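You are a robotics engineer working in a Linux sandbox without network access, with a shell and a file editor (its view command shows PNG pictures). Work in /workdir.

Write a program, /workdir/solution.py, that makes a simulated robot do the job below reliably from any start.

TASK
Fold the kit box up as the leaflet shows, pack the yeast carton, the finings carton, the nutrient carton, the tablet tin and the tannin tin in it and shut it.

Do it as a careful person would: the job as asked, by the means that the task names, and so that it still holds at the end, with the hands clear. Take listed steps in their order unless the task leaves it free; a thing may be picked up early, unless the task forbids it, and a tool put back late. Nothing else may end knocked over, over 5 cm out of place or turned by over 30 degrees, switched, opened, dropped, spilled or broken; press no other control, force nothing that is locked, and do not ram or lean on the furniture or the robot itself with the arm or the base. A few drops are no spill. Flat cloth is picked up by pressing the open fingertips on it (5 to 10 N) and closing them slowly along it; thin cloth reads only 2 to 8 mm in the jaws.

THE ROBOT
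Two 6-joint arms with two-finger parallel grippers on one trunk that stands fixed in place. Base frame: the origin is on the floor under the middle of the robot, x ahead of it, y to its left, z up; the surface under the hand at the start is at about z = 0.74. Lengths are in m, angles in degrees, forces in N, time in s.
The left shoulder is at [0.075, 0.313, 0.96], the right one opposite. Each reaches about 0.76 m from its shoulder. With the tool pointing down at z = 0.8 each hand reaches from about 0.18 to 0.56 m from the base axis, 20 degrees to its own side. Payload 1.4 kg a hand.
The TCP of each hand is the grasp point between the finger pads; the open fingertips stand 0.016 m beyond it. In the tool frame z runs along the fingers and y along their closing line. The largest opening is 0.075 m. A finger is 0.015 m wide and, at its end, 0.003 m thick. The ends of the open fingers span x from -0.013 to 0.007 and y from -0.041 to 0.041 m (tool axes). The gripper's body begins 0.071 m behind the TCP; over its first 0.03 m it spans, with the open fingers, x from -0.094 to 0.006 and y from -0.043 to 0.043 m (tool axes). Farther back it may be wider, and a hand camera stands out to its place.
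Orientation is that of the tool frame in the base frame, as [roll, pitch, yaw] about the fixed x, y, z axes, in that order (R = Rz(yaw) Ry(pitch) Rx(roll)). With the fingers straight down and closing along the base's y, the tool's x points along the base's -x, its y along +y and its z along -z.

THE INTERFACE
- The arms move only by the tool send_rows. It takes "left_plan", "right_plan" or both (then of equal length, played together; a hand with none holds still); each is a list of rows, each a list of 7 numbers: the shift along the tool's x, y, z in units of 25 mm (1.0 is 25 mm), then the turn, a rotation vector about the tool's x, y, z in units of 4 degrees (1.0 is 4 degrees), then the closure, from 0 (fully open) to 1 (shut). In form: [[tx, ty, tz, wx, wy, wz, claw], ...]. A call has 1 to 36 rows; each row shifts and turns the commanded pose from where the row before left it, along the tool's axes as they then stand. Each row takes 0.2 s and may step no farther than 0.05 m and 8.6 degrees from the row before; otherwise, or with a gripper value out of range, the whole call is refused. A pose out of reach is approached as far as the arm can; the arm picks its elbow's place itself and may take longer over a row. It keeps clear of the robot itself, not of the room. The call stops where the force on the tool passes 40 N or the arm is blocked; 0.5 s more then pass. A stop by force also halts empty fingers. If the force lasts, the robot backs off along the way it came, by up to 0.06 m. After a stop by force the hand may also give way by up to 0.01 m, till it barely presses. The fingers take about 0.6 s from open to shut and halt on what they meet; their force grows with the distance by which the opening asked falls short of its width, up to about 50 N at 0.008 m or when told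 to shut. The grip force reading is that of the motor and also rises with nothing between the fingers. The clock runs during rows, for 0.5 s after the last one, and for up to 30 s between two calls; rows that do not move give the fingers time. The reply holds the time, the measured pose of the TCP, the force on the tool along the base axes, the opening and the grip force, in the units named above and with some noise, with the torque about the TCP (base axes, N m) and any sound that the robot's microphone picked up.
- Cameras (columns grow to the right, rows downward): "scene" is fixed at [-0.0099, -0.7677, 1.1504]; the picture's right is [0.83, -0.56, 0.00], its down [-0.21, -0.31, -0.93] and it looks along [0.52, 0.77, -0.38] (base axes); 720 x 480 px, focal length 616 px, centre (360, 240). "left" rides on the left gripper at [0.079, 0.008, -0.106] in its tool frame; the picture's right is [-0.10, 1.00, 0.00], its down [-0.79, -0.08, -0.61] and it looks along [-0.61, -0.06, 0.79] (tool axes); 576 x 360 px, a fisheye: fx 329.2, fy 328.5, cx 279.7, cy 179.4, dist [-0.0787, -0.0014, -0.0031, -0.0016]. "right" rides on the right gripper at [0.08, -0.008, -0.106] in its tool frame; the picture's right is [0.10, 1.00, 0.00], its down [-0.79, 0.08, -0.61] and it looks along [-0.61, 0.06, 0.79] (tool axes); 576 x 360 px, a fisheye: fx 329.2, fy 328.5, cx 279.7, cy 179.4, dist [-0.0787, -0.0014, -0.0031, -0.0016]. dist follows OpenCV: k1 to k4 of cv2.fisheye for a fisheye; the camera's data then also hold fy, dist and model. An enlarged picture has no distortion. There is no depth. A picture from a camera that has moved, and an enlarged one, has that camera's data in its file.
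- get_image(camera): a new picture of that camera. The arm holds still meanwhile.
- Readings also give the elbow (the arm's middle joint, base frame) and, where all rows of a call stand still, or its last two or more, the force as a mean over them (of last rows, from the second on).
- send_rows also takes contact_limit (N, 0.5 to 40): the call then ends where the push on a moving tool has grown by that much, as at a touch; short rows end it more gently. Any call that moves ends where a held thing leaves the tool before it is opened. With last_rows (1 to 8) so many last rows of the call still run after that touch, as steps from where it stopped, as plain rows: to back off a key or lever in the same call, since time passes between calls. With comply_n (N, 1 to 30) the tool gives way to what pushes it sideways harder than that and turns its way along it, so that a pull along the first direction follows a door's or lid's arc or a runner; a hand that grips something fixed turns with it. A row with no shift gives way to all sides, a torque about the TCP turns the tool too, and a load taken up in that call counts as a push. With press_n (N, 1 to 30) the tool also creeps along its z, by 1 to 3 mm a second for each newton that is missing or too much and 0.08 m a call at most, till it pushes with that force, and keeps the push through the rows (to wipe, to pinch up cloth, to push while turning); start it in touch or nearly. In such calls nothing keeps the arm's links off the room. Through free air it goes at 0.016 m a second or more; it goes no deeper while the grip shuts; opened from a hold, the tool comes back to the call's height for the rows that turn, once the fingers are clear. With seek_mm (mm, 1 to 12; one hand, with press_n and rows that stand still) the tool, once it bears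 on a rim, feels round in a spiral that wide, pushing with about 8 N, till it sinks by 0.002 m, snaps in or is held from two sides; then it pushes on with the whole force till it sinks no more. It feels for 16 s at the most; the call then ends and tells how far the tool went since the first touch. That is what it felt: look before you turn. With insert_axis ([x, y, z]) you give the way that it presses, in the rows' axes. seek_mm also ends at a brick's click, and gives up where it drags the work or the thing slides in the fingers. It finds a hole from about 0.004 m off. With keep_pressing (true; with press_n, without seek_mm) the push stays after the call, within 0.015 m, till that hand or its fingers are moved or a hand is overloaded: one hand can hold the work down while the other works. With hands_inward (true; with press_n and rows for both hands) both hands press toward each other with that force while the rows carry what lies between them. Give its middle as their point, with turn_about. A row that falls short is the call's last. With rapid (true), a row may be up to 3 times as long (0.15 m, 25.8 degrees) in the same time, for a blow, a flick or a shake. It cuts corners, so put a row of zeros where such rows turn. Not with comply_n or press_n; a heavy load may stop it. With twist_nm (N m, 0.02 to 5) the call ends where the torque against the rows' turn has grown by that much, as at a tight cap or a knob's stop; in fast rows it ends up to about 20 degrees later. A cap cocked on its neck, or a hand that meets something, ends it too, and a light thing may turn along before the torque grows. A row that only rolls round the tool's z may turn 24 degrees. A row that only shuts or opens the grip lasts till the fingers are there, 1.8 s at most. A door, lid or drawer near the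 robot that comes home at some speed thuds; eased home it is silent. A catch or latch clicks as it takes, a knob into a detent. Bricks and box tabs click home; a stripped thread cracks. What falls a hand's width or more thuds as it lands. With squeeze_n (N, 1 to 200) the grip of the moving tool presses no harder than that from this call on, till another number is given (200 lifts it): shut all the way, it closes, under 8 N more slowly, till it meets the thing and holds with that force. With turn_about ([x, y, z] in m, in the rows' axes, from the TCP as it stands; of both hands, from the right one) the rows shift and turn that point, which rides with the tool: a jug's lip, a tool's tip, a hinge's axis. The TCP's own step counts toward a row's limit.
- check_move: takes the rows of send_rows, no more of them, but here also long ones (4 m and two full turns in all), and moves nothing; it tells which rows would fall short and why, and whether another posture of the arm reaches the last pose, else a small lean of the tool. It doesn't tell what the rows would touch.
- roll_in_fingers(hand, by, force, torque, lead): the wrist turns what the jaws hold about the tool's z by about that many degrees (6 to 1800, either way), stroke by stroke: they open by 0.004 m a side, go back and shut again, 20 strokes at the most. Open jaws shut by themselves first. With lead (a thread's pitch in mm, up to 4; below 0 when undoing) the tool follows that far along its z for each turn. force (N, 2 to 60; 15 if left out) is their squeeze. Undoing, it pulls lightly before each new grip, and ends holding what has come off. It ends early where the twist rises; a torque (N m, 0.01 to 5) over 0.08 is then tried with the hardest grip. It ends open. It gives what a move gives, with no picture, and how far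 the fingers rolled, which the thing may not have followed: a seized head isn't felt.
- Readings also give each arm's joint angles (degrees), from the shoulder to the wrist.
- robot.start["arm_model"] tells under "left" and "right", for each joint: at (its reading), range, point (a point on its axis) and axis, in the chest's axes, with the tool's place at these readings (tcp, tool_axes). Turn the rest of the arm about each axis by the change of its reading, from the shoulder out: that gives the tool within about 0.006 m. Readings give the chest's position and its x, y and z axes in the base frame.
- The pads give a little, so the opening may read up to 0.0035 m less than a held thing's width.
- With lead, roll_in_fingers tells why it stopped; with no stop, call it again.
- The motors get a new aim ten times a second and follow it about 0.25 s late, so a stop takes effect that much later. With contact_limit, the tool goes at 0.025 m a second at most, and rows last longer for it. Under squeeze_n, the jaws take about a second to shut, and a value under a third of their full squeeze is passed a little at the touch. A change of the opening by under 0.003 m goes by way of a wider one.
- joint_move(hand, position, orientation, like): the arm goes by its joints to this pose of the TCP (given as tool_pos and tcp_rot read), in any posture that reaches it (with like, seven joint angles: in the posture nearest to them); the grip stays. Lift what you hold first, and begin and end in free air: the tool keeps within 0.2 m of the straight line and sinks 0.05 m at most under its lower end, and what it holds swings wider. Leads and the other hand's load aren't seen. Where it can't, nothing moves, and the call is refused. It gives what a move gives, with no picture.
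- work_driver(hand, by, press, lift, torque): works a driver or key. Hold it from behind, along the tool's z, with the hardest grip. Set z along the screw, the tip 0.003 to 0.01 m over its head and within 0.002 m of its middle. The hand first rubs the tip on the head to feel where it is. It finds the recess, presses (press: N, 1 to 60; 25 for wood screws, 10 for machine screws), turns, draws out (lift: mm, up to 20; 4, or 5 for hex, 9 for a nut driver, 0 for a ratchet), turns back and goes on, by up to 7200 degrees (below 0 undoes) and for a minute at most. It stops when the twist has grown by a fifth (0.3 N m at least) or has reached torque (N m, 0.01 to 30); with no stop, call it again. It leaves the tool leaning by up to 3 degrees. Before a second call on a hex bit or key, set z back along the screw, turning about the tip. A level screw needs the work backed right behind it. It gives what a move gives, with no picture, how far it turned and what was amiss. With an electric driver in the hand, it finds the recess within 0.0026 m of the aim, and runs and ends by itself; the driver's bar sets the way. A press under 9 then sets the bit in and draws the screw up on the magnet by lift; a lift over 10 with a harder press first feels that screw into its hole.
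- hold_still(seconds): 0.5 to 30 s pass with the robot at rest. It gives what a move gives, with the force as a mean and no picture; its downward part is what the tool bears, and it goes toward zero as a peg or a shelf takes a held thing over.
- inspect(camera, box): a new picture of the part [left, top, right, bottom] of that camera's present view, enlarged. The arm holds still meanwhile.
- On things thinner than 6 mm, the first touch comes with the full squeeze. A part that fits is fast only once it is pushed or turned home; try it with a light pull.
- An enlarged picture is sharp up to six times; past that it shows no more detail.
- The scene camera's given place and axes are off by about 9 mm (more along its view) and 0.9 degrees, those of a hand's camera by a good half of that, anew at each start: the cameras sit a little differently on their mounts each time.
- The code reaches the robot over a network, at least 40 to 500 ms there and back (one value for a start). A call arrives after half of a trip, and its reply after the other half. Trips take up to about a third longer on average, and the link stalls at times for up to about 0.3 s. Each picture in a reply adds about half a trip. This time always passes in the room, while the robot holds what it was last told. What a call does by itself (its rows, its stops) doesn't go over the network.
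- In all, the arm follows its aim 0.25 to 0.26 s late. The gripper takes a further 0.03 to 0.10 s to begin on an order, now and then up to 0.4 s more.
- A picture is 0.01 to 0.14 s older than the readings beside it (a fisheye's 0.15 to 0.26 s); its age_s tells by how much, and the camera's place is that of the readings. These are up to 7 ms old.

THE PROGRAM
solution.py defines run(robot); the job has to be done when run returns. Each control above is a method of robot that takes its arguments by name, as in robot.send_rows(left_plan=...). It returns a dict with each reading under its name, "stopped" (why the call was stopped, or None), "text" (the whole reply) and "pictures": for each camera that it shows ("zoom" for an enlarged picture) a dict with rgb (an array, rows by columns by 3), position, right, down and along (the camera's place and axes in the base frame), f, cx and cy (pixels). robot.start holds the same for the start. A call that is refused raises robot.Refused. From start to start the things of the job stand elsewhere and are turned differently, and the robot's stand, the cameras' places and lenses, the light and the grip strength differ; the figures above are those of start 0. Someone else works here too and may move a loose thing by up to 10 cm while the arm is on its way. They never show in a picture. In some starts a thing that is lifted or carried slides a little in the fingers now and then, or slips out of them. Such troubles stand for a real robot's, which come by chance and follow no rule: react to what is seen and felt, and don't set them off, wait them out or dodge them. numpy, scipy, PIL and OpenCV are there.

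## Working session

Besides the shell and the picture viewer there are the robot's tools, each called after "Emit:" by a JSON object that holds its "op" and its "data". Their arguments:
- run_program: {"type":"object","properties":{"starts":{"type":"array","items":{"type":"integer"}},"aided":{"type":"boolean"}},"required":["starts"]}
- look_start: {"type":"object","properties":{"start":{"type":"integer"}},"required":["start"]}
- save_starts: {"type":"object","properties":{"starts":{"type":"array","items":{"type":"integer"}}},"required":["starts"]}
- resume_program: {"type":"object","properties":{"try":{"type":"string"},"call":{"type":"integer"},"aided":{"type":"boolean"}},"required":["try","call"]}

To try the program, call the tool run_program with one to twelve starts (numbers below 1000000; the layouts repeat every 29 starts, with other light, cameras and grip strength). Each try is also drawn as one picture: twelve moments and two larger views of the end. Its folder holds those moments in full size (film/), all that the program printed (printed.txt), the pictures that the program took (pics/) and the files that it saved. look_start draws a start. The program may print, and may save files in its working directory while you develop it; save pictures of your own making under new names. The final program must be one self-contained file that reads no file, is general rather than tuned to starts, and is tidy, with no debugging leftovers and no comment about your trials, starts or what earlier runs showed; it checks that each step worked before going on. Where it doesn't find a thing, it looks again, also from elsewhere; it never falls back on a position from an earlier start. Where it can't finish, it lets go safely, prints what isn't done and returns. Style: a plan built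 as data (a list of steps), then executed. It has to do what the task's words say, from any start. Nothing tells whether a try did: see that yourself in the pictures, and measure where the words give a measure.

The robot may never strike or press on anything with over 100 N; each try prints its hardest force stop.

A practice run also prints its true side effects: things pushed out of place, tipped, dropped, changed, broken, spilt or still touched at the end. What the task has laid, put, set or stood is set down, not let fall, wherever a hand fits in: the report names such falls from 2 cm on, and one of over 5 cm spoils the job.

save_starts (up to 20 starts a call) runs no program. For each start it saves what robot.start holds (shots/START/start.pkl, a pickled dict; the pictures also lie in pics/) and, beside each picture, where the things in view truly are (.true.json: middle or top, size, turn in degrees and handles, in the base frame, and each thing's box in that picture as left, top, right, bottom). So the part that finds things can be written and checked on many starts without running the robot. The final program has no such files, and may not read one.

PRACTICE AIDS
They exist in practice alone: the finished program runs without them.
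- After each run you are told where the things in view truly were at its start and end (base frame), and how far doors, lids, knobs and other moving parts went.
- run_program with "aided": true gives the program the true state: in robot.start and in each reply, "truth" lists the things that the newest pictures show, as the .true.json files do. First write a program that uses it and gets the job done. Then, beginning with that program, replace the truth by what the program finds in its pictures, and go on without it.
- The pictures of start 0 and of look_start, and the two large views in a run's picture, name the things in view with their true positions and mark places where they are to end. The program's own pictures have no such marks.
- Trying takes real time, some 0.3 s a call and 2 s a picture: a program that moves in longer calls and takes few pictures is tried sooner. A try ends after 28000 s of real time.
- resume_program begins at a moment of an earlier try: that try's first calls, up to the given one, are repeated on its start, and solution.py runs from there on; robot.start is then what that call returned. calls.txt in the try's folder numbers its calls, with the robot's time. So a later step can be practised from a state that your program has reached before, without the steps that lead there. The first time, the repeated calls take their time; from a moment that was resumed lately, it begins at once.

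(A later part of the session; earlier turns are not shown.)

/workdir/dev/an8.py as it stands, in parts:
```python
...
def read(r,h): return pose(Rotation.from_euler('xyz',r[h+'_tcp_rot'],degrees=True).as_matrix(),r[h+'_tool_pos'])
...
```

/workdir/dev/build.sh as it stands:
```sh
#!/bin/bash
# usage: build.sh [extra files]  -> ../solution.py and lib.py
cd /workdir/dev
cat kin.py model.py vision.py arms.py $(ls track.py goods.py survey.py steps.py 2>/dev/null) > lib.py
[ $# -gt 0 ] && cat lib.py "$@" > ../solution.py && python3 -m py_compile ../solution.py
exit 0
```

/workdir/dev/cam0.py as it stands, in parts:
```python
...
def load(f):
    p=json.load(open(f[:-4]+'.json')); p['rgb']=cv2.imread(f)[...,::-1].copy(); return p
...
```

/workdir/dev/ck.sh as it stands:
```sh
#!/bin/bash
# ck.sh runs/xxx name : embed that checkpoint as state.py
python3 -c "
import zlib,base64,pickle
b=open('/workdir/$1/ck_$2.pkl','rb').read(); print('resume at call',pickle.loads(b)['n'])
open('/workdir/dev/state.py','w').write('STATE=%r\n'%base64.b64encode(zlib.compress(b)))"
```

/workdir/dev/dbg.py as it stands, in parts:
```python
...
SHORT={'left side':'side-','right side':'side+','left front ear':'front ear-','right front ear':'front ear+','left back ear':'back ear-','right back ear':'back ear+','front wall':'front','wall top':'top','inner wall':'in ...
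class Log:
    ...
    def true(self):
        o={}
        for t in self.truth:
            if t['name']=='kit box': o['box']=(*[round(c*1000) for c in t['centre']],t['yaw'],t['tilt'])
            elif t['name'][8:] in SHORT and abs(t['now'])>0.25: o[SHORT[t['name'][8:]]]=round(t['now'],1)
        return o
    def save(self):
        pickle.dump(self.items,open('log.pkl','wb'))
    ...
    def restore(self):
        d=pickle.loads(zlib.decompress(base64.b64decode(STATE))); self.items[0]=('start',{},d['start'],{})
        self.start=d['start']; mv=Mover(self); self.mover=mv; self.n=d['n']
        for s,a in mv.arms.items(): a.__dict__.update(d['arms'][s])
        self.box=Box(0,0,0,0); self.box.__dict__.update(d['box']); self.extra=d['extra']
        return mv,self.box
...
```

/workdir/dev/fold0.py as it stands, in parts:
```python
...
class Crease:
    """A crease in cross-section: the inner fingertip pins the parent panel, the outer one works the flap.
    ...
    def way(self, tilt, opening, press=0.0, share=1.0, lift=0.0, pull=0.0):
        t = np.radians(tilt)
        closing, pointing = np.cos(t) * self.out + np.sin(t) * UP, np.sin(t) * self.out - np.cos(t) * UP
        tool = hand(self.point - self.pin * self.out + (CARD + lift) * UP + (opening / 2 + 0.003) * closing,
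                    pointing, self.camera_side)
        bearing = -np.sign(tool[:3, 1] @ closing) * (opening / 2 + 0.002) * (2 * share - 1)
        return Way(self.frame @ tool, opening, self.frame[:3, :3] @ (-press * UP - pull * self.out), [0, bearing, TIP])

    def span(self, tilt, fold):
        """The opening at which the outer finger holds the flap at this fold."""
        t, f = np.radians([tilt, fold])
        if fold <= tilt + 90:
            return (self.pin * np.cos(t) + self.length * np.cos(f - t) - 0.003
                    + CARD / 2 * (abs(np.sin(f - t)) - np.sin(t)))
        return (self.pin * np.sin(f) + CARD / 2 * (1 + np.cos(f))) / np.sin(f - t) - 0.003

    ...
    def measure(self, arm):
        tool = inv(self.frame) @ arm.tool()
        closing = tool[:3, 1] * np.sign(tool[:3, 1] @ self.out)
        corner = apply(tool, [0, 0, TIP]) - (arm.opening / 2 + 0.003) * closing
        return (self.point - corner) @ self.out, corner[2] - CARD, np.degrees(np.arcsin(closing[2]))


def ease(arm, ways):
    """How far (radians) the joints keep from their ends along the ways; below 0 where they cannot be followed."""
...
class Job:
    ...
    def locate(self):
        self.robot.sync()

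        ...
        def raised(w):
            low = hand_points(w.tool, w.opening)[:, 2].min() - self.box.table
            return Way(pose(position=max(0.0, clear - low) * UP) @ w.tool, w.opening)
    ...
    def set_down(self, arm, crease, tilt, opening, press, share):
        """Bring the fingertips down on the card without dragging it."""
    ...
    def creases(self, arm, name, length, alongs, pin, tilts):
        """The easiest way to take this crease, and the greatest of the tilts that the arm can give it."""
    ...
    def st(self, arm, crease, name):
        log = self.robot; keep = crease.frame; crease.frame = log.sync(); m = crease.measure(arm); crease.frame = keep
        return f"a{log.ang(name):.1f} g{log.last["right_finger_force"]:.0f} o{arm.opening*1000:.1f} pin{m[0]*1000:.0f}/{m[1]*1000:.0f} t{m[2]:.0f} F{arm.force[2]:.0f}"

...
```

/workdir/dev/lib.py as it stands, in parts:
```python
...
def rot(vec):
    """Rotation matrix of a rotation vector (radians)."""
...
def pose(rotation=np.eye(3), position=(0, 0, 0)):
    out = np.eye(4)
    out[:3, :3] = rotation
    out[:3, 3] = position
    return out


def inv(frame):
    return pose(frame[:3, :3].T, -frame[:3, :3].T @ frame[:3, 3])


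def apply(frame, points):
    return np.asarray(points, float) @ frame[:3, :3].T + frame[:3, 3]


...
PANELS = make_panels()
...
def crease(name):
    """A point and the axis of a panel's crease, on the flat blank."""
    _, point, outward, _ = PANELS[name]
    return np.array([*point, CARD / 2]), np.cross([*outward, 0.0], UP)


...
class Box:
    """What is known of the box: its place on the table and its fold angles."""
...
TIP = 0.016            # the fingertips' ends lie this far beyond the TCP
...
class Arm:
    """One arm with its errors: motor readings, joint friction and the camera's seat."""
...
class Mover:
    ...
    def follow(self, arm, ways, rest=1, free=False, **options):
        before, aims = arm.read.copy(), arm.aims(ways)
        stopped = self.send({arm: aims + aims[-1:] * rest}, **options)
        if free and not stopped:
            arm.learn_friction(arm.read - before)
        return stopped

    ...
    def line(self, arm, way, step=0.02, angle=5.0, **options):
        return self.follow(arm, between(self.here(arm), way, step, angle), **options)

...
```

Emit:
{"op": "run_program", "data": {"starts": [8,12], "aided": true}}

```text
start 8: the program ran to its end; ended at 247 s after 141 calls; force stops 0; side effects: none; picture: runs/027_start8/film.png
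truly, at the start (base frame, m): kit box middle [0.346, -0.168, 0.741], turned 177.0 degrees; yeast carton middle [0.406, 0.272, 0.754], turned 48.0 degrees; kit box inside top [0.346, -0.17, 0.743], turned 177.0 degrees; finings carton middle [0.488, 0.255, 0.755], turned 48.0 degrees; nutrient carton middle [0.513, 0.176, 0.755], turned 48.0 degrees; tablet tin middle [0.469, 0.342, 0.755], turned 48.0 degrees; tannin tin middle [0.576, 0.246, 0.755], turned 48.0 degrees; kit box right front ear middle [0.227, -0.053, 0.741], turned to -0.0 degrees (shut 90.0, open 0.0); kit box wall top middle [0.354, -0.034, 0.741], turned to -0.0 degrees (shut 90.0, open 0.0); kit box inner wall middle [0.356, -0.007, 0.741], turned to -0.0 degrees (shut 90.0, open 0.0); kit box front wall middle [0.353, -0.062, 0.741], turned to -0.0 degrees (shut 90.0, open 0.0); kit box right side middle [0.22, -0.161, 0.741], turned to 0.0 degrees (shut 90.0, open 0.0); kit box left front ear middle [0.479, -0.068, 0.741], turned to -0.0 degrees (shut 90.0, open 0.0); kit box right back ear middle [0.214, -0.266, 0.741], turned to 0.0 degrees (shut 90.0, open 0.0); kit box left side middle [0.472, -0.176, 0.741], turned to 0.0 degrees (shut 90.0, open 0.0); kit box back wall middle [0.34, -0.274, 0.741], turned to -0.0 degrees (shut 90.0, open 0.0)
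truly, at the end (base frame, m): kit box middle [0.352, -0.169, 0.742], turned 177.0 degrees; yeast carton middle [0.406, 0.272, 0.754], turned 48.0 degrees; kit box inside top [0.352, -0.171, 0.743], turned 177.0 degrees; finings carton middle [0.488, 0.255, 0.755], turned 48.0 degrees; nutrient carton middle [0.513, 0.176, 0.755], turned 48.0 degrees; tablet tin middle [0.469, 0.342, 0.755], turned 48.0 degrees; tannin tin middle [0.576, 0.246, 0.755], turned 48.0 degrees; kit box lid flap middle [0.336, -0.473, 0.742], turned to 2.2 degrees (shut 90.0, open 0.0); kit box lid middle [0.341, -0.376, 0.741], turned to 0.0 degrees (shut 90.0, open 0.0); kit box right lid wing middle [0.225, -0.374, 0.742], turned to 0.1 degrees (shut 90.0, open 0.0); kit box left lid wing middle [0.457, -0.385, 0.742], turned to 0.2 degrees (shut 90.0, open 0.0); kit box back wall middle [0.346, -0.276, 0.742], turned to -0.0 degrees (shut 90.0, open 0.0); kit box right back ear middle [0.221, -0.269, 0.748], turned to 0.0 degrees (shut 90.0, open 0.0); kit box left back ear middle [0.472, -0.281, 0.742], turned to 0.1 degrees (shut 90.0, open 0.0); kit box right side middle [0.227, -0.163, 0.748], turned to 15.3 degrees (shut 90.0, open 0.0); kit box left side middle [0.478, -0.176, 0.742], turned to 0.1 degrees (shut 90.0, open 0.0)
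truly, parts that move: kit box right front ear turns from 90 (shut) to 0 (open) degrees: -0 at the start, -0 to 0.1 on the way, 0 at the end; kit box wall top turns from 90 (shut) to 0 (open) degrees: -0 at the start, -0 to -0 on the way, -0 at the end; kit box inner wall turns from 90 (shut) to 0 (open) degrees: -0 at the start, -0 to -0 on the way, -0 at the end; kit box front wall turns from 90 (shut) to 0 (open) degrees: -0 at the start, -0 to -0 on the way, 0 at the end; kit box right side turns from 90 (shut) to 0 (open) degrees: 0 at the start, 0 to 27.1 on the way, 15.3 at the end; kit box left front ear turns from 90 (shut) to 0 (open) degrees: -0 at the start, -0 to -0 on the way, 0 at the end; kit box right back ear turns from 90 (shut) to 0 (open) degrees: 0 at the start, 0 to 0.1 on the way, 0 at the end; kit box left side turns from 90 (shut) to 0 (open) degrees: 0 at the start, 0 to 0.6 on the way, 0.1 at the end
err [ 0.  -0.6  0.5 -3.8 -0.1  0.3] [-4.2  0.9  7.4] views 13 scatter [0.7 0.9 0.7 0.4 0.7 0.8 0.7 0.6 0.7 0.7 0.6 0.4 0.5]
err [-2.4  1.3 -1.3  0.3 -2.4 -1.1] [-3.1  6.7 -6.4] views 10 scatter [1.6 0.6 0.8 0.6 0.8 0.8 1.7 1.  1.3 0.7 0.8]
box [ 357.9 -168.4] 176.8412978149983 0.7387376727589383 [0.346, -0.168, 0.741] 177.0
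CHECKPOINT cal call 60
side- pos 20 14 ask20 a0.0 g0 o66.7 pin14/-3 t-3 F18, a0.2 g6 o58.7 pin14/-3 t-3 F19, a0.6 g6 o57.3 pin13/-3 t-3 F18, a0.1 g0 o55.0 pin18/-4 t11 F18 -> 0.1 (347, -168)
  STOP 89 row 12 (right hand): the arm was blocked (hand on something outside)
side+ sq 20 14 ask20 a-0.0 g0 o66.5 pin15/9 t-3 F0, a0.2 g10 o46.9 pin0/-1 t-2 F21, a14.1 g9 o46.4 pin2/-1 t12 F23, a27.1 g14 o45.5 pin3/-2 t24 F21, a15.5 g0 o34.0 pin3/-4 t43 F20 -> 15.3 (348, -168)
wing- pos 20 14 ask13 a0.1 g0 o57.7 pin12/-2 t-3 F20, a1.8 g10 o39.4 pin-1/-2 t-2 F16, a0.4 g10 o39.3 pin1/-2 t-4 F16, a0.1 g0 o37.5 pin5/-4 t11 F16 -> 0.2 (347, -168)
  STOP 122 row 2 (right hand): the arm was blocked (hand on the robot's body)
wing+ sq 20 14 ask20 a0.0 g0 o58.2 pin14/68 t-3 F0, a0.0 g0 o26.4 pin-13/3 t-1 F-0, a-0.0 g0 o26.0 pin-11/-1 t11 F28 -> -0.0 (352, -168)
flap pos 20 14 ask14 a0.2 g0 o57.5 pin13/-1 t-3 F19, a0.3 g4 o50.1 pin12/-1 t-3 F14, a0.2 g9 o49.5 pin14/-1 t-3 F12, a18.0 g5 o49.1 pin14/-2 t11 F14, a2.2 g0 o47.2 pin14/-2 t24 F11 -> 2.2 (352, -169)

start 12: the program ran to its end; ended at 255 s after 124 calls; force stops 0; side effects: none; picture: runs/027_start12/film.png
truly, at the start (base frame, m): kit box middle [0.392, -0.08, 0.741], turned 173.0 degrees; yeast carton middle [0.502, 0.306, 0.754], turned -12.0 degrees; kit box inside top [0.392, -0.082, 0.743], turned 173.0 degrees; finings carton middle [0.528, 0.227, 0.755], turned -12.0 degrees; nutrient carton middle [0.472, 0.165, 0.755], turned -12.0 degrees; tablet tin middle [0.594, 0.287, 0.755], turned -12.0 degrees; tannin tin middle [0.564, 0.146, 0.755], turned -12.0 degrees; kit box right side middle [0.267, -0.064, 0.741], turned to 0.0 degrees (shut 90.0, open 0.0); kit box right front ear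 middle [0.281, 0.042, 0.741], turned to -0.0 degrees (shut 90.0, open 0.0); kit box right back ear middle [0.254, -0.169, 0.741], turned to 0.0 degrees (shut 90.0, open 0.0); kit box front wall middle [0.406, 0.025, 0.741], turned to -0.0 degrees (shut 90.0, open 0.0); kit box wall top middle [0.409, 0.053, 0.741], turned to -0.0 degrees (shut 90.0, open 0.0); kit box inner wall middle [0.413, 0.08, 0.741], turned to -0.0 degrees (shut 90.0, open 0.0); kit box back wall middle [0.379, -0.186, 0.741], turned to -0.0 degrees (shut 90.0, open 0.0); kit box right lid wing middle [0.251, -0.274, 0.741], turned to 0.0 degrees (shut 90.0, open 0.0); kit box left side middle [0.518, -0.096, 0.741], turned to 0.0 degrees (shut 90.0, open 0.0)
truly, at the end (base frame, m): kit box middle [0.389, -0.079, 0.742], turned 173.0 degrees; yeast carton middle [0.502, 0.306, 0.754], turned -12.0 degrees; kit box inside top [0.389, -0.081, 0.743], turned 173.0 degrees; finings carton middle [0.528, 0.227, 0.755], turned -12.0 degrees; nutrient carton middle [0.472, 0.165, 0.755], turned -12.0 degrees; tablet tin middle [0.594, 0.287, 0.755], turned -12.0 degrees; tannin tin middle [0.564, 0.146, 0.755], turned -12.0 degrees; kit box lid flap middle [0.352, -0.38, 0.745], turned to 10.4 degrees (shut 90.0, open 0.0); kit box lid middle [0.363, -0.285, 0.741], turned to 0.0 degrees (shut 90.0, open 0.0); kit box right lid wing middle [0.248, -0.274, 0.742], turned to 1.1 degrees (shut 90.0, open 0.0); kit box left lid wing middle [0.478, -0.302, 0.742], turned to 0.3 degrees (shut 90.0, open 0.0); kit box back wall middle [0.376, -0.185, 0.742], turned to -0.0 degrees (shut 90.0, open 0.0); kit box left back ear middle [0.5, -0.199, 0.747], turned to 0.0 degrees (shut 90.0, open 0.0);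 kit box right back ear middle [0.251, -0.169, 0.742], turned to 0.1 degrees (shut 90.0, open 0.0); kit box left side middle [0.514, -0.095, 0.747], turned to 11.9 degrees (shut 90.0, open 0.0); kit box right side middle [0.264, -0.064, 0.742], turned to 0.1 degrees (shut 90.0, open 0.0)
truly, parts that move: kit box right side turns from 90 (shut) to 0 (open) degrees: 0 at the start, 0 to 0.1 on the way, 0.1 at the end; kit box right front ear turns from 90 (shut) to 0 (open) degrees: -0 at the start, -0 to 0.1 on the way, 0.1 at the end; kit box right back ear turns from 90 (shut) to 0 (open) degrees: 0 at the start, 0 to 0.1 on the way, 0.1 at the end; kit box front wall turns from 90 (shut) to 0 (open) degrees: -0 at the start, -0 to -0 on the way, 0 at the end; kit box wall top turns from 90 (shut) to 0 (open) degrees: -0 at the start, -0 to -0 on the way, -0 at the end; kit box inner wall turns from 90 (shut) to 0 (open) degrees: -0 at the start, -0 to -0 on the way, -0 at the end; kit box back wall turns from 90 (shut) to 0 (open) degrees: -0 at the start, -0.2 to 0.1 on the way, -0 at the end; kit box right lid wing turns from 90 (shut) to 0 (open) degrees: 0 at the start, 0 to 1.1 on the way, 1.1 at the end
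err [-0.  -0.8  1.   1.1 -1.1  1.4] [-5.2 -0.7 -8.1] views 12 scatter [0.6 0.6 0.8 0.7 0.5 0.8 1.1 0.8 0.4 0.8 0.5 0.8]
err [ 1.  -2.8  3.6 -2.4  0.3 -0.9] [-4.3 -3.  -1.9] views 10 scatter [1.2 1.5 1.8 1.8 1.6 1.1 1.3 1.  1.6 1.8 1.5 1.6]
box [379.6 -76.8] 173.45887311782772 0.7405316677529341 [0.392, -0.08, 0.741] 173.0
CHECKPOINT cal call 60
side- sq 20 14 ask18 a0.0 g0 o66.5 pin17/-5 t-3 F20, a1.4 g10 o65.3 pin21/-6 t-3 F15, a20.3 g11 o63.7 pin23/-5 t11 F16, a12.0 g0 o35.6 pin19/-6 t23 F12 -> 12.0 (390, -79)
side+ pos 20 14 ask12 a0.0 g0 o65.7 pin10/2 t-3 F22, a0.1 g5 o53.5 pin4/0 t-2 F18, a0.1 g0 o51.2 pin4/1 t-3 F12, a0.1 g0 o50.8 pin5/0 t11 F15 -> 0.1 (389, -79)
wing- sq 20 14 ask20 a0.2 g0 o59.0 pin14/-4 t-3 F18, a0.8 g9 o51.7 pin16/-5 t-3 F17, a0.2 g0 o37.0 pin19/-5 t11 F14 -> 0.2 (389, -79)
wing+ pos 20 14 ask20 a0.1 g0 o57.8 pin10/0 t-3 F24, a0.6 g7 o46.4 pin8/-1 t-2 F25, a-0.0 g7 o46.4 pin8/-0 t-3 F17, a0.9 g0 o44.2 pin10/-0 t12 F19 -> 1.0 (389, -79)
flap sq 20 14 ask20 a0.2 g0 o57.6 pin12/-0 t-3 F19, a0.3 g9 o47.4 pin10/-1 t-3 F20, a17.0 g13 o46.7 pin12/-2 t11 F17, a12.9 g0 o36.9 pin3/-3 t24 F19, a10.9 g0 o25.0 pin3/-3 t43 F17 -> 10.4 (389, -79)
```

```bash
cd /workdir/dev; cat > an16.py <<'E'
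import pickle,sys
from lib import *
from dbg import SHORT
np.set_printoptions(precision=1,suppress=True,linewidth=220)
for run in sys.argv[1:]:
  L=pickle.load(open(run+'/log.pkl','rb')); st=L[0][2]; was=False
  for i,(n,kw,r,note) in enumerate(L[1:],1):
    if n!='send_rows' or 'right_plan' not in kw or not note: continue
    F=np.array(r.get('right_mean force',r['right_ft_force'])); M=np.array(r['right_torque'])
    if F[2]<9:
        if was: print()
        was=False; continue
    was=True
    ang={SHORT[t['name'][8:]]:t['now'] for t in r['truth'] if t['name'][8:] in SHORT}
    a=note['arms']['right']; T=a['tool']; pl,tb,_=note['box']; B=pose(rot([0,0,pl[2]]),[pl[0],pl[1],tb])
    tip=apply(T,[0,0,TIP]); loc=apply(inv(B),tip)
    name='flap' if loc[1]>.28 else ('wing' if loc[1]>.15 else 'side')+('+' if loc[0]>0 else '-')
    p,ax=crease(name); ax=B[:3,:3]@ax; out=B[:3,:3]@[*PANELS[name][2],0]
    Mt=(M+np.cross(T[:3,3]-tip,F))@ax; o=r['right_opening']
    print(i,name,'a%.1f'%ang[name],'F%.1f x%.1f'%(F[2],F@out),'share%.2f'%(0.5-Mt/F[2]/(o+.003)),'t%.1f'%np.degrees(np.arcsin(T[:3,2]@out)),'o%.1f'%(o*1000),'g',r['right_finger_force'],end=' | ')
E
python3 an16.py ../runs/027_start8 ../runs/027_start12 | sed -E 's/\| [0-9]+ [a-z+-]+ /| /g'
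```

```text
66 side- a0.0 F17.9 x-0.2 share0.35 t-3.2 o66.7 g 0.1 | a0.0 F20.4 x-0.7 share0.46 t-3.0 o66.7 g 0.1 | a0.2 F18.6 x2.7 share1.02 t-3.0 o58.7 g 6.5 | a0.6 F18.5 x1.9 share0.91 t-2.7 o57.3 g 6.0 | a0.1 F17.5 x4.0 share0.91 t-2.9 o55.0 g 0.1 | 
85 side+ a0.2 F21.0 x5.7 share1.05 t-2.2 o46.9 g 10.1 | a14.1 F22.6 x4.8 share1.19 t-2.2 o46.4 g 8.6 | a27.1 F21.4 x3.9 share1.22 t11.6 o45.5 g 14.1 | a15.5 F19.8 x3.1 share0.80 t24.3 o34.0 g 0.0 | 
97 wing- a0.1 F20.5 x1.3 share0.86 t-3.6 o57.7 g 0.0 | a0.2 F22.3 x1.9 share0.91 t-3.0 o57.7 g 0.0 | a0.2 F22.8 x1.4 share0.90 t-3.0 o57.8 g 0.0 | a0.2 F21.5 x0.9 share0.93 t-3.0 o57.8 g 0.0 | a0.2 F20.2 x1.0 share0.95 t-2.9 o57.8 g 0.0 | a1.8 F16.0 x2.1 share0.89 t-3.0 o39.4 g 10.4 | a0.4 F15.6 x1.0 share0.78 t-1.8 o39.3 g 10.4 | a0.1 F16.0 x4.1 share0.95 t-3.9 o37.5 g 0.1 | 
121 wing+ a-0.0 F28.1 x4.5 share1.12 t-0.9 o26.0 g 0.1 | 
131 flap a0.2 F19.4 x-0.9 share0.31 t-3.2 o57.5 g 0.1 | a0.2 F21.8 x-1.3 share0.36 t-2.6 o57.5 g 0.0 | a0.2 F22.8 x-1.8 share0.40 t-2.6 o57.5 g 0.0 | a0.2 F21.7 x-1.3 share0.38 t-2.6 o57.5 g 0.1 | a0.2 F20.5 x-1.3 share0.50 t-2.6 o57.5 g 0.0 | a0.3 F14.2 x1.2 share1.00 t-2.5 o50.1 g 3.8 | a0.2 F12.2 x0.4 share0.82 t-2.7 o49.5 g 9.4 | a18.0 F13.6 x4.4 share1.23 t-3.1 o49.1 g 5.3 | a2.2 F10.8 x3.8 share0.93 t11.2 o47.2 g 0.0 | 
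66 side- a0.0 F20.3 x-0.9 share0.21 t-4.0 o66.5 g 0.1 | a0.0 F22.4 x-1.1 share0.29 t-3.4 o66.5 g 0.1 | a0.0 F21.4 x-0.7 share0.37 t-3.4 o66.5 g 0.1 | a1.4 F15.1 x2.5 share0.98 t-3.5 o65.3 g 9.7 | a20.3 F16.3 x4.4 share1.18 t-2.5 o63.7 g 11.3 | a12.0 F12.0 x2.7 share0.96 t11.1 o35.6 g 0.1 | 
80 side+ a0.0 F22.0 x-2.4 share0.02 t-3.0 o65.7 g 0.1 | a0.0 F24.1 x-2.9 share0.01 t-2.7 o65.6 g 0.0 | a0.0 F23.4 x-3.5 share0.03 t-2.6 o65.7 g 0.0 | a0.0 F21.4 x-2.4 share0.07 t-2.6 o65.7 g 0.0 | a0.1 F17.6 x2.3 share0.67 t-2.6 o53.5 g 5.0 | a0.1 F12.5 x-1.7 share-0.12 t-1.6 o51.2 g 0.1 | a0.1 F15.1 x4.4 share0.98 t-2.9 o50.8 g 0.0 | 
93 wing- a0.2 F18.5 x2.0 share1.05 t-3.2 o59.0 g 0.1 | a0.2 F21.3 x2.0 share1.04 t-3.0 o59.0 g 0.0 | a0.8 F17.1 x4.8 share1.11 t-3.2 o51.7 g 9.3 | a0.2 F14.3 x3.7 share0.97 t-2.8 o37.0 g 0.1 | 
103 wing+ a0.1 F23.9 x-1.9 share-0.04 t-3.1 o57.8 g 0.1 | a0.1 F26.0 x-1.9 share-0.05 t-2.5 o57.7 g 0.1 | a0.6 F24.8 x5.3 share1.03 t-2.8 o46.4 g 6.8 | a-0.0 F16.8 x0.1 share0.30 t-1.9 o46.4 g 6.7 | a0.9 F19.0 x5.0 share1.02 t-3.1 o44.2 g 0.0 | 
117 flap a0.2 F19.4 x-2.3 share0.06 t-3.2 o57.6 g 0.0 | a0.2 F21.4 x-2.3 share0.07 t-2.9 o57.6 g 0.1 | a0.3 F19.7 x3.2 share0.66 t-2.8 o47.4 g 9.3 | a17.0 F17.4 x4.2 share1.20 t-3.2 o46.7 g 13.3 | a12.9 F18.9 x2.8 share0.83 t10.5 o36.9 g 0.0 | a10.9 F17.1 x3.3 share0.81 t23.9 o25.0 g 0.1 | 
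```

```bash
cd /workdir/dev
cat > exp18.py <<'E'
def pinch3(job, arm, name, L, al, F=21, lean=45, share0=.4, pull=2):
    mv, robot, box = job.mover, job.robot, job.box
    job.locate(); c, lean = job.creases(arm, name, L, (al,), .021, (lean, 40, 35, 30))
    O = min(0.075, L + .0265)
    job.set_down(arm, c, -2.5, O, 14, share0)
    d, z, t0 = c.measure(arm); c.pin = d
    def W(t, d, opening, share, force=F, pl=pull):
        c.pin = d; w = c.way(t0 + t, c.span(t, t + d / L * t), force, share, lift=z, pull=pl); w.opening = opening; return w
    mv.follow(arm, [c.way(t0, O, F, share0, lift=z)], rest=2); out = [job.st(arm, c, name)]
    o = L + .0115
    for _ in range(2):
        if not mv.follow(arm, [W(0, .016, o, share0, pl=0)], rest=4, squeeze_n=200): break
    out.append(job.st(arm, c, name)); s = .0031
    parts = ([W(0, .014, o - s, .7)] * 2 + [W(0, .011, o - 2 * s, 1)] * 2, [W(4, .008, o - 3 * s, 1)] * 2 + [W(9, .008, o - 3 * s, 1), W(14, .005, o - 4 * s, 1), W(19, .005, o - 4 * s, 1)],
             [W(24, .005, o - 4 * s, 1)] + [W(t, .003, o - 5 * s, 1) for t in np.linspace(29, lean + 3, 5)])
    for part, t in zip(parts, (0, 16, lean)):
        mv.follow(arm, part); out.append(job.st(arm, c, name))
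        if robot.ang(name) < t / 2 - 1: break
    mv.follow(arm, [c.way(t, L + .012, 8, lift=z) for t in (t, t, *np.linspace(t, 0, 8))]); mv.line(arm, c.way(0, L + .012, lift=.07), .015, free=True)
    print(name, F, share0, ', '.join(out), '->', robot.ang(name), robot.true()['box'][:2])

def run(robot):
    robot=Log(robot); mv,box=robot.restore(); job=Job(robot,mv,box)
    for k,(name,L,al) in enumerate((('side-',.0485,0),('side+',.0485,0),('wing-',.04,.222),('wing+',.04,.222),('flap',.04,0),('inner',.048,0))):
        pinch3(job,job.right,name,L,al)
    robot.save()
E
./ck.sh runs/027_start12 cal; ./build.sh dbg.py state.py fold0.py exp18.py
```

```text
resume at call 60
```

Emit:
{"op": "resume_program", "data": {"try": "027_start12", "call": 60, "aided": true}}

```text
start 12: the program ran to its end; ended at 284 s after 78 calls; force stops 1, the hardest at 40 N; side effects: none; picture: runs/028_start12/film.png
truly, at the start (base frame, m): kit box middle [0.392, -0.08, 0.741], turned 173.0 degrees; yeast carton middle [0.502, 0.306, 0.754], turned -12.0 degrees; kit box inside top [0.392, -0.082, 0.743], turned 173.0 degrees; finings carton middle [0.528, 0.227, 0.755], turned -12.0 degrees; nutrient carton middle [0.472, 0.165, 0.755], turned -12.0 degrees; tablet tin middle [0.594, 0.287, 0.755], turned -12.0 degrees; tannin tin middle [0.564, 0.146, 0.755], turned -12.0 degrees; kit box right side middle [0.267, -0.064, 0.741], turned to 0.0 degrees (shut 90.0, open 0.0); kit box right front ear middle [0.281, 0.042, 0.741], turned to -0.0 degrees (shut 90.0, open 0.0); kit box right back ear middle [0.254, -0.169, 0.741], turned to 0.0 degrees (shut 90.0, open 0.0); kit box front wall middle [0.406, 0.025, 0.741], turned to -0.0 degrees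 (shut 90.0, open 0.0); kit box wall top middle [0.409, 0.053, 0.741], turned to -0.0 degrees (shut 90.0, open 0.0); kit box inner wall middle [0.413, 0.08, 0.741], turned to -0.0 degrees (shut 90.0, open 0.0); kit box back wall middle [0.379, -0.186, 0.741], turned to -0.0 degrees (shut 90.0, open 0.0); kit box right lid wing middle [0.251, -0.274, 0.741], turned to 0.0 degrees (shut 90.0, open 0.0); kit box left side middle [0.518, -0.096, 0.741], turned to 0.0 degrees (shut 90.0, open 0.0)
truly, at the end (base frame, m): kit box middle [0.387, -0.08, 0.742], turned 173.0 degrees; yeast carton middle [0.502, 0.306, 0.754], turned -12.0 degrees; kit box inside top [0.387, -0.082, 0.743], turned 173.0 degrees; finings carton middle [0.528, 0.227, 0.755], turned -12.0 degrees; nutrient carton middle [0.472, 0.165, 0.755], turned -12.0 degrees; tablet tin middle [0.594, 0.287, 0.755], turned -12.0 degrees; tannin tin middle [0.564, 0.146, 0.755], turned -12.0 degrees; kit box inner wall middle [0.408, 0.08, 0.742], turned to 1.4 degrees (shut 90.0, open 0.0); kit box wall top middle [0.404, 0.053, 0.742], turned to 0.7 degrees (shut 90.0, open 0.0); kit box front wall middle [0.401, 0.025, 0.742], turned to -0.5 degrees (shut 90.0, open 0.0); kit box right front ear middle [0.276, 0.043, 0.743], turned to 0.1 degrees (shut 90.0, open 0.0); kit box left front ear middle [0.526, 0.011, 0.743], turned to 0.1 degrees (shut 90.0, open 0.0); goods tray middle [0.528, 0.227, 0.746], turned -12.0 degrees; kit box right side middle [0.262, -0.064, 0.743], turned to 3.3 degrees (shut 90.0, open 0.0); kit box left side middle [0.513, -0.096, 0.743], turned to 3.3 degrees (shut 90.0, open 0.0); kit box back wall middle [0.374, -0.185, 0.742], turned to 0.0 degrees (shut 90.0, open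 0.0)
truly, parts that move: kit box right side turns from 90 (shut) to 0 (open) degrees: 0 at the start, 0 to 19.3 on the way, 3.3 at the end; kit box right front ear turns from 90 (shut) to 0 (open) degrees: -0 at the start, -0 to 0.3 on the way, 0.1 at the end; kit box right back ear turns from 90 (shut) to 0 (open) degrees: 0 at the start, 0 to 0.5 on the way, 0.3 at the end; kit box front wall turns from 90 (shut) to 0 (open) degrees: -0 at the start, -0.5 to 0.6 on the way, -0.5 at the end; kit box wall top turns from 90 (shut) to 0 (open) degrees: -0 at the start, -0 to 1.8 on the way, 0.7 at the end; kit box inner wall turns from 90 (shut) to 0 (open) degrees: -0 at the start, -0.1 to 1.4 on the way, 1.4 at the end; kit box back wall turns from 90 (shut) to 0 (open) degrees: -0 at the start, -1 to 0.2 on the way, 0 at the end; kit box right lid wing turns from 90 (shut) to 0 (open) degrees: 0 at the start, 0 to 21.2 on the way, 4.3 at the end
side- 21 0.4 a0.0 g0 o74.6 pin28/-6 t-3 F21, a0.1 g4 o60.5 pin15/-6 t-4 F21, a0.5 g8 o55.1 pin10/-6 t-4 F21, a18.4 g4 o48.8 pin9/-8 t13 F20, a2.9 g0 o43.5 pin10/-10 t42 F21 -> 2.9 (391, -78)
side+ 21 0.4 a0.0 g0 o74.6 pin19/1 t-2 F16, a0.0 g2 o60.1 pin13/-1 t-1 F20, a0.2 g8 o55.2 pin8/-0 t-1 F18, a19.3 g5 o48.0 pin3/-1 t16 F20, a2.8 g0 o42.6 pin6/-3 t44 F21 -> 2.8 (391, -77)
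wing- 21 0.4 a0.1 g0 o66.7 pin26/-5 t-3 F23, a0.7 g12 o53.9 pin18/-4 t-4 F22, a1.2 g7 o46.4 pin7/-4 t-4 F21, a0.4 g0 o38.8 pin8/-6 t14 F18 -> 0.4 (388, -75)
wing+ 21 0.4 a0.3 g0 o66.4 pin19/0 t-2 F18, a0.6 g10 o52.9 pin15/-0 t-2 F22, a1.2 g10 o47.0 pin10/-0 t-2 F17, a21.2 g13 o41.4 pin7/-1 t16 F21, a3.9 g0 o34.6 pin2/-3 t44 F21 -> 4.1 (389, -73)
flap 21 0.4 a0.5 g0 o66.7 pin20/-1 t-2 F23, a0.4 g24 o55.0 pin18/-2 t-2 F23, a2.1 g10 o46.6 pin9/-2 t-2 F21, a0.2 g0 o38.6 pin3/-2 t16 F22 -> 0.3 (389, -71)
  STOP 136 row 5 (right hand): the arm was blocked
  STOP 137 row 3 (right hand): the force on the tool passed its limit at 40 N 
inner 21 0.4 a0.0 g0 o74.4 pin23/-4 t-2 F23, a0.8 g9 o60.8 pin15/-5 t-2 F25, a1.2 g0 o52.6 pin4/-5 t-1 F22, a1.0 g0 o49.7 pin-3/2 t3 F0 -> 1.4 (387, -80)
```

```bash
cd /workdir/dev
cat > exp19.py <<'E'
def pinch4(job, arm, name, L, al, F=21, N=20, lean=40, share0=.45, pull=4, pin=.010):
    mv, robot, box = job.mover, job.robot, job.box
    job.locate(); c, lean = job.creases(arm, name, L, (al,), pin, (lean, 35, 30))
    O = L + pin + .006
    job.set_down(arm, c, -2.8, O, 14, share0)
    d, z, t0 = c.measure(arm); o = L - .007
    def W(t, share, force=F, pl=pull):
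        w = c.way(t0 + t, c.span(t, t), force, share, lift=z, pull=pl); w.opening = o; return w
    c.pin = d; mv.follow(arm, [c.way(t0, O, F, share0, lift=z)], rest=1); out = [job.st(arm, c, name)]
    c.pin = .003
    for _ in range(2):
        if not mv.follow(arm, [W(0, share0 + .1)], rest=6, squeeze_n=N): break
    out.append(job.st(arm, c, name)); c.pin = c.measure(arm)[0]; span = arm.opening
    def W(t, share, force=F, pl=pull):
        w = c.way(t0 + t, span, force, share, lift=z, pull=pl); w.opening = o; return w
    parts = ([W(0, .8), W(2, 1), W(7, 1), W(12, 1)], [W(17, 1), W(22, 1, F - 1), W(27, 1, F - 3)], [W(t, 1, F - t / 5) for t in np.linspace(32, lean + 3, 3)])
    for part, t in zip(parts, (9, 24, lean)):
        mv.follow(arm, part); out.append(job.st(arm, c, name))
        if robot.ang(name) < t / 2 - 1: break
    mv.follow(arm, [c.way(t, L + .012, 8, lift=z) for t in (t, t, *np.linspace(t, 0, 8))]); mv.line(arm, c.way(0, L + .012, lift=.07), .015, free=True)
    print(name, F, N, pull, ', '.join(out), '->', robot.ang(name), robot.true()['box'][:2])

def run(robot):
    robot=Log(robot); mv,box=robot.restore(); job=Job(robot,mv,box)
    for k,(name,L,al) in enumerate((('side-',.0485,0),('side+',.0485,0),('wing-',.04,.222),('wing+',.04,.222),('flap',.04,0))):
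        pinch4(job,job.right,name,L,al)
    robot.save()
E
./build.sh dbg.py state.py fold0.py exp19.py
```

```text
(no output)
```

Emit:
{"op": "resume_program", "data": {"try": "027_start12", "call": 60, "aided": true}}

```text
start 12: the program ran to its end; ended at 259 s after 67 calls; force stops 0; side effects: none; picture: runs/029_start12/film.png
truly, at the start (base frame, m): kit box middle [0.392, -0.08, 0.741], turned 173.0 degrees; yeast carton middle [0.502, 0.306, 0.754], turned -12.0 degrees; kit box inside top [0.392, -0.082, 0.743], turned 173.0 degrees; finings carton middle [0.528, 0.227, 0.755], turned -12.0 degrees; nutrient carton middle [0.472, 0.165, 0.755], turned -12.0 degrees; tablet tin middle [0.594, 0.287, 0.755], turned -12.0 degrees; tannin tin middle [0.564, 0.146, 0.755], turned -12.0 degrees; kit box right side middle [0.267, -0.064, 0.741], turned to 0.0 degrees (shut 90.0, open 0.0); kit box right front ear middle [0.281, 0.042, 0.741], turned to -0.0 degrees (shut 90.0, open 0.0); kit box right back ear middle [0.254, -0.169, 0.741], turned to 0.0 degrees (shut 90.0, open 0.0); kit box front wall middle [0.406, 0.025, 0.741], turned to -0.0 degrees (shut 90.0, open 0.0); kit box wall top middle [0.409, 0.053, 0.741], turned to -0.0 degrees (shut 90.0, open 0.0); kit box inner wall middle [0.413, 0.08, 0.741], turned to -0.0 degrees (shut 90.0, open 0.0); kit box back wall middle [0.379, -0.186, 0.741], turned to -0.0 degrees (shut 90.0, open 0.0); kit box right lid wing middle [0.251, -0.274, 0.741], turned to 0.0 degrees (shut 90.0, open 0.0); kit box left side middle [0.518, -0.096, 0.741], turned to 0.0 degrees (shut 90.0, open 0.0)
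truly, at the end (base frame, m): kit box middle [0.382, -0.071, 0.742], turned 173.0 degrees; yeast carton middle [0.502, 0.306, 0.754], turned -12.0 degrees; kit box inside top [0.382, -0.073, 0.743], turned 173.0 degrees; finings carton middle [0.528, 0.227, 0.755], turned -12.0 degrees; nutrient carton middle [0.472, 0.165, 0.755], turned -12.0 degrees; tablet tin middle [0.594, 0.287, 0.755], turned -12.0 degrees; tannin tin middle [0.564, 0.146, 0.755], turned -12.0 degrees; kit box lid flap middle [0.344, -0.372, 0.747], turned to 15.1 degrees (shut 90.0, open 0.0); kit box lid middle [0.356, -0.277, 0.742], turned to -0.0 degrees (shut 90.0, open 0.0); kit box right lid wing middle [0.241, -0.265, 0.744], turned to 8.9 degrees (shut 90.0, open 0.0); kit box left lid wing middle [0.47, -0.294, 0.744], turned to 8.5 degrees (shut 90.0, open 0.0); kit box back wall middle [0.369, -0.177, 0.742], turned to 0.0 degrees (shut 90.0, open 0.0); kit box right back ear middle [0.244, -0.16, 0.748], turned to 0.0 degrees (shut 90.0, open 0.0); kit box left back ear middle [0.493, -0.192, 0.744], turned to 0.0 degrees (shut 90.0, open 0.0); kit box right side middle [0.257, -0.055, 0.748], turned to 14.7 degrees (shut 90.0, open 0.0); kit box left side middle [0.507, -0.087, 0.744], turned to 5.5 degrees (shut 90.0, open 0.0)
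truly, parts that move: kit box right side turns from 90 (shut) to 0 (open) degrees: 0 at the start, 0 to 41.5 on the way, 14.7 at the end; kit box right front ear turns from 90 (shut) to 0 (open) degrees: -0 at the start, -0 to -0 on the way, 0 at the end; kit box right back ear turns from 90 (shut) to 0 (open) degrees: 0 at the start, 0 to 0.1 on the way, 0 at the end; kit box front wall turns from 90 (shut) to 0 (open) degrees: -0 at the start, -0 to 0.2 on the way, 0.2 at the end; kit box wall top turns from 90 (shut) to 0 (open) degrees: -0 at the start, -0 to -0 on the way, -0 at the end; kit box inner wall turns from 90 (shut) to 0 (open) degrees: -0 at the start, -0 to -0 on the way, -0 at the end; kit box back wall turns from 90 (shut) to 0 (open) degrees: -0 at the start, -0.2 to 0.1 on the way, 0 at the end; kit box right lid wing turns from 90 (shut) to 0 (open) degrees: 0 at the start, 0 to 28.1 on the way, 8.9 at the end
side- 21 20 4 a0.1 g0 o65.0 pin14/-6 t-3 F20, a0.0 g17 o57.5 pin14/-6 t-4 F21, a14.6 g13 o56.0 pin16/-8 t7 F19, a5.5 g0 o42.8 pin10/-8 t22 F16 -> 5.5 (388, -79)
side+ 21 20 4 a0.0 g0 o64.4 pin10/1 t-3 F16, a0.1 g13 o45.7 pin2/0 t-2 F12, a10.8 g18 o45.4 pin1/-0 t8 F21, a25.6 g17 o45.4 pin3/-1 t23 F19, a41.5 g16 o45.4 pin3/-1 t39 F13 -> 14.7 (387, -79)
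wing- 21 20 4 a0.2 g0 o56.0 pin12/-5 t-3 F24, a0.3 g16 o47.5 pin15/-6 t-5 F22, a15.3 g6 o39.6 pin9/-6 t10 F12, a26.9 g17 o37.3 pin9/-6 t22 F17, a8.7 g0 o31.9 pin6/-6 t38 F18 -> 8.5 (375, -78)
wing+ 21 20 4 a0.0 g0 o55.8 pin9/1 t-3 F6, a0.6 g16 o44.0 pin7/1 t-3 F14, a14.1 g16 o41.8 pin7/-0 t10 F20, a28.1 g16 o37.5 pin4/-0 t24 F15, a8.9 g0 o32.1 pin4/-0 t28 F10 -> 8.9 (383, -78)
flap 21 20 4 a0.4 g0 o55.9 pin9/-1 t-3 F22, a0.4 g16 o44.7 pin8/-1 t-3 F21, a13.5 g17 o44.0 pin8/-2 t8 F20, a27.0 g5 o37.3 pin2/-1 t23 F16, a41.4 g14 o35.9 pin2/-1 t38 F11 -> 15.1 (382, -71)
```

```bash
cd /workdir/dev
cat > t3.py <<'E'
import pickle
exec(open('lib.py').read()); exec(open('fold0.py').read())
st=pickle.load(open('../shots/4/start.pkl','rb'))
arms={s:Arm(s,st) for s in ('left','right')}
import sys
for yaw in (180,0):
  for name,L,als in (('side-',.0485,(-.04,0,.04)),('side+',.0485,(-.04,0,.04)),('wing-',.04,(.2,.24)),('wing+',.04,(.2,.24)),('flap',.04,(0,)),('inner',.048,(0,))):
    print(yaw,name,end=': ')
    for y in (-.32,-.22,-.12,-.02):
        for x in (.35,.38,.41,.44):
            box=Box(x,y,np.radians(yaw),.74); best=0
            for lean in (50,45,40,30):
                if any(ease(arms['right'],[Crease(box,name,L,al,sd,.005).way(t,o,lift=h) for t,o,h in ((0,.075,0),(lean,.05,0))])>.03 for al in als for sd in (1,-1)): best=lean; break
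            print('%2d'%best,end=' ')
        print('|',end=' ')
    print()
E
time python3 t3.py
```

```text
180 side-: 50 50 50 50 | 50 50 50 50 | 50 50 50 50 | 50 50 50  0 | 
180 side+:  0 50 50 45 |  0 50 50 45 |  0 50 45 40 |  0 40 30 30 | 
180 wing-: 50 50 50  0 | 50 50 50 50 | 50 50 50 50 | 50 50 50 50 | 
180 wing+: 50 45 40 30 |  0 50 45 40 |  0 50 45 40 |  0 50 45 45 | 
180 flap: 50 50 50  0 | 50 50 50 50 | 50 50 50 50 | 50 50 50 50 | 
180 inner: 50 50 50 50 | 50 50 50 50 | 50 50 50  0 |  0  0  0  0 | 
0 side-:  0 50 50 45 |  0 50 50 45 |  0 50 45 40 |  0 40 30 30 | 
0 side+: 50 50 50 50 | 50 50 50 50 | 50 50 50 50 | 50 50 50  0 | 
0 wing-:  0 45 40 30 |  0 40 30 30 |  0  0  0  0 |  0  0  0  0 | 
0 wing+: 50 50 50 50 | 50  0  0  0 |  0  0  0  0 |  0  0  0  0 | 
0 flap: 50 50 50 50 | 50  0  0  0 |  0  0  0  0 |  0  0  0  0 | 
0 inner: 50 50 50 50 | 50 50 50 50 | 50 50 50 50 | 50 45 45 40 | 
real	0m10.620s
user	0m10.592s
sys	0m0.091s
```

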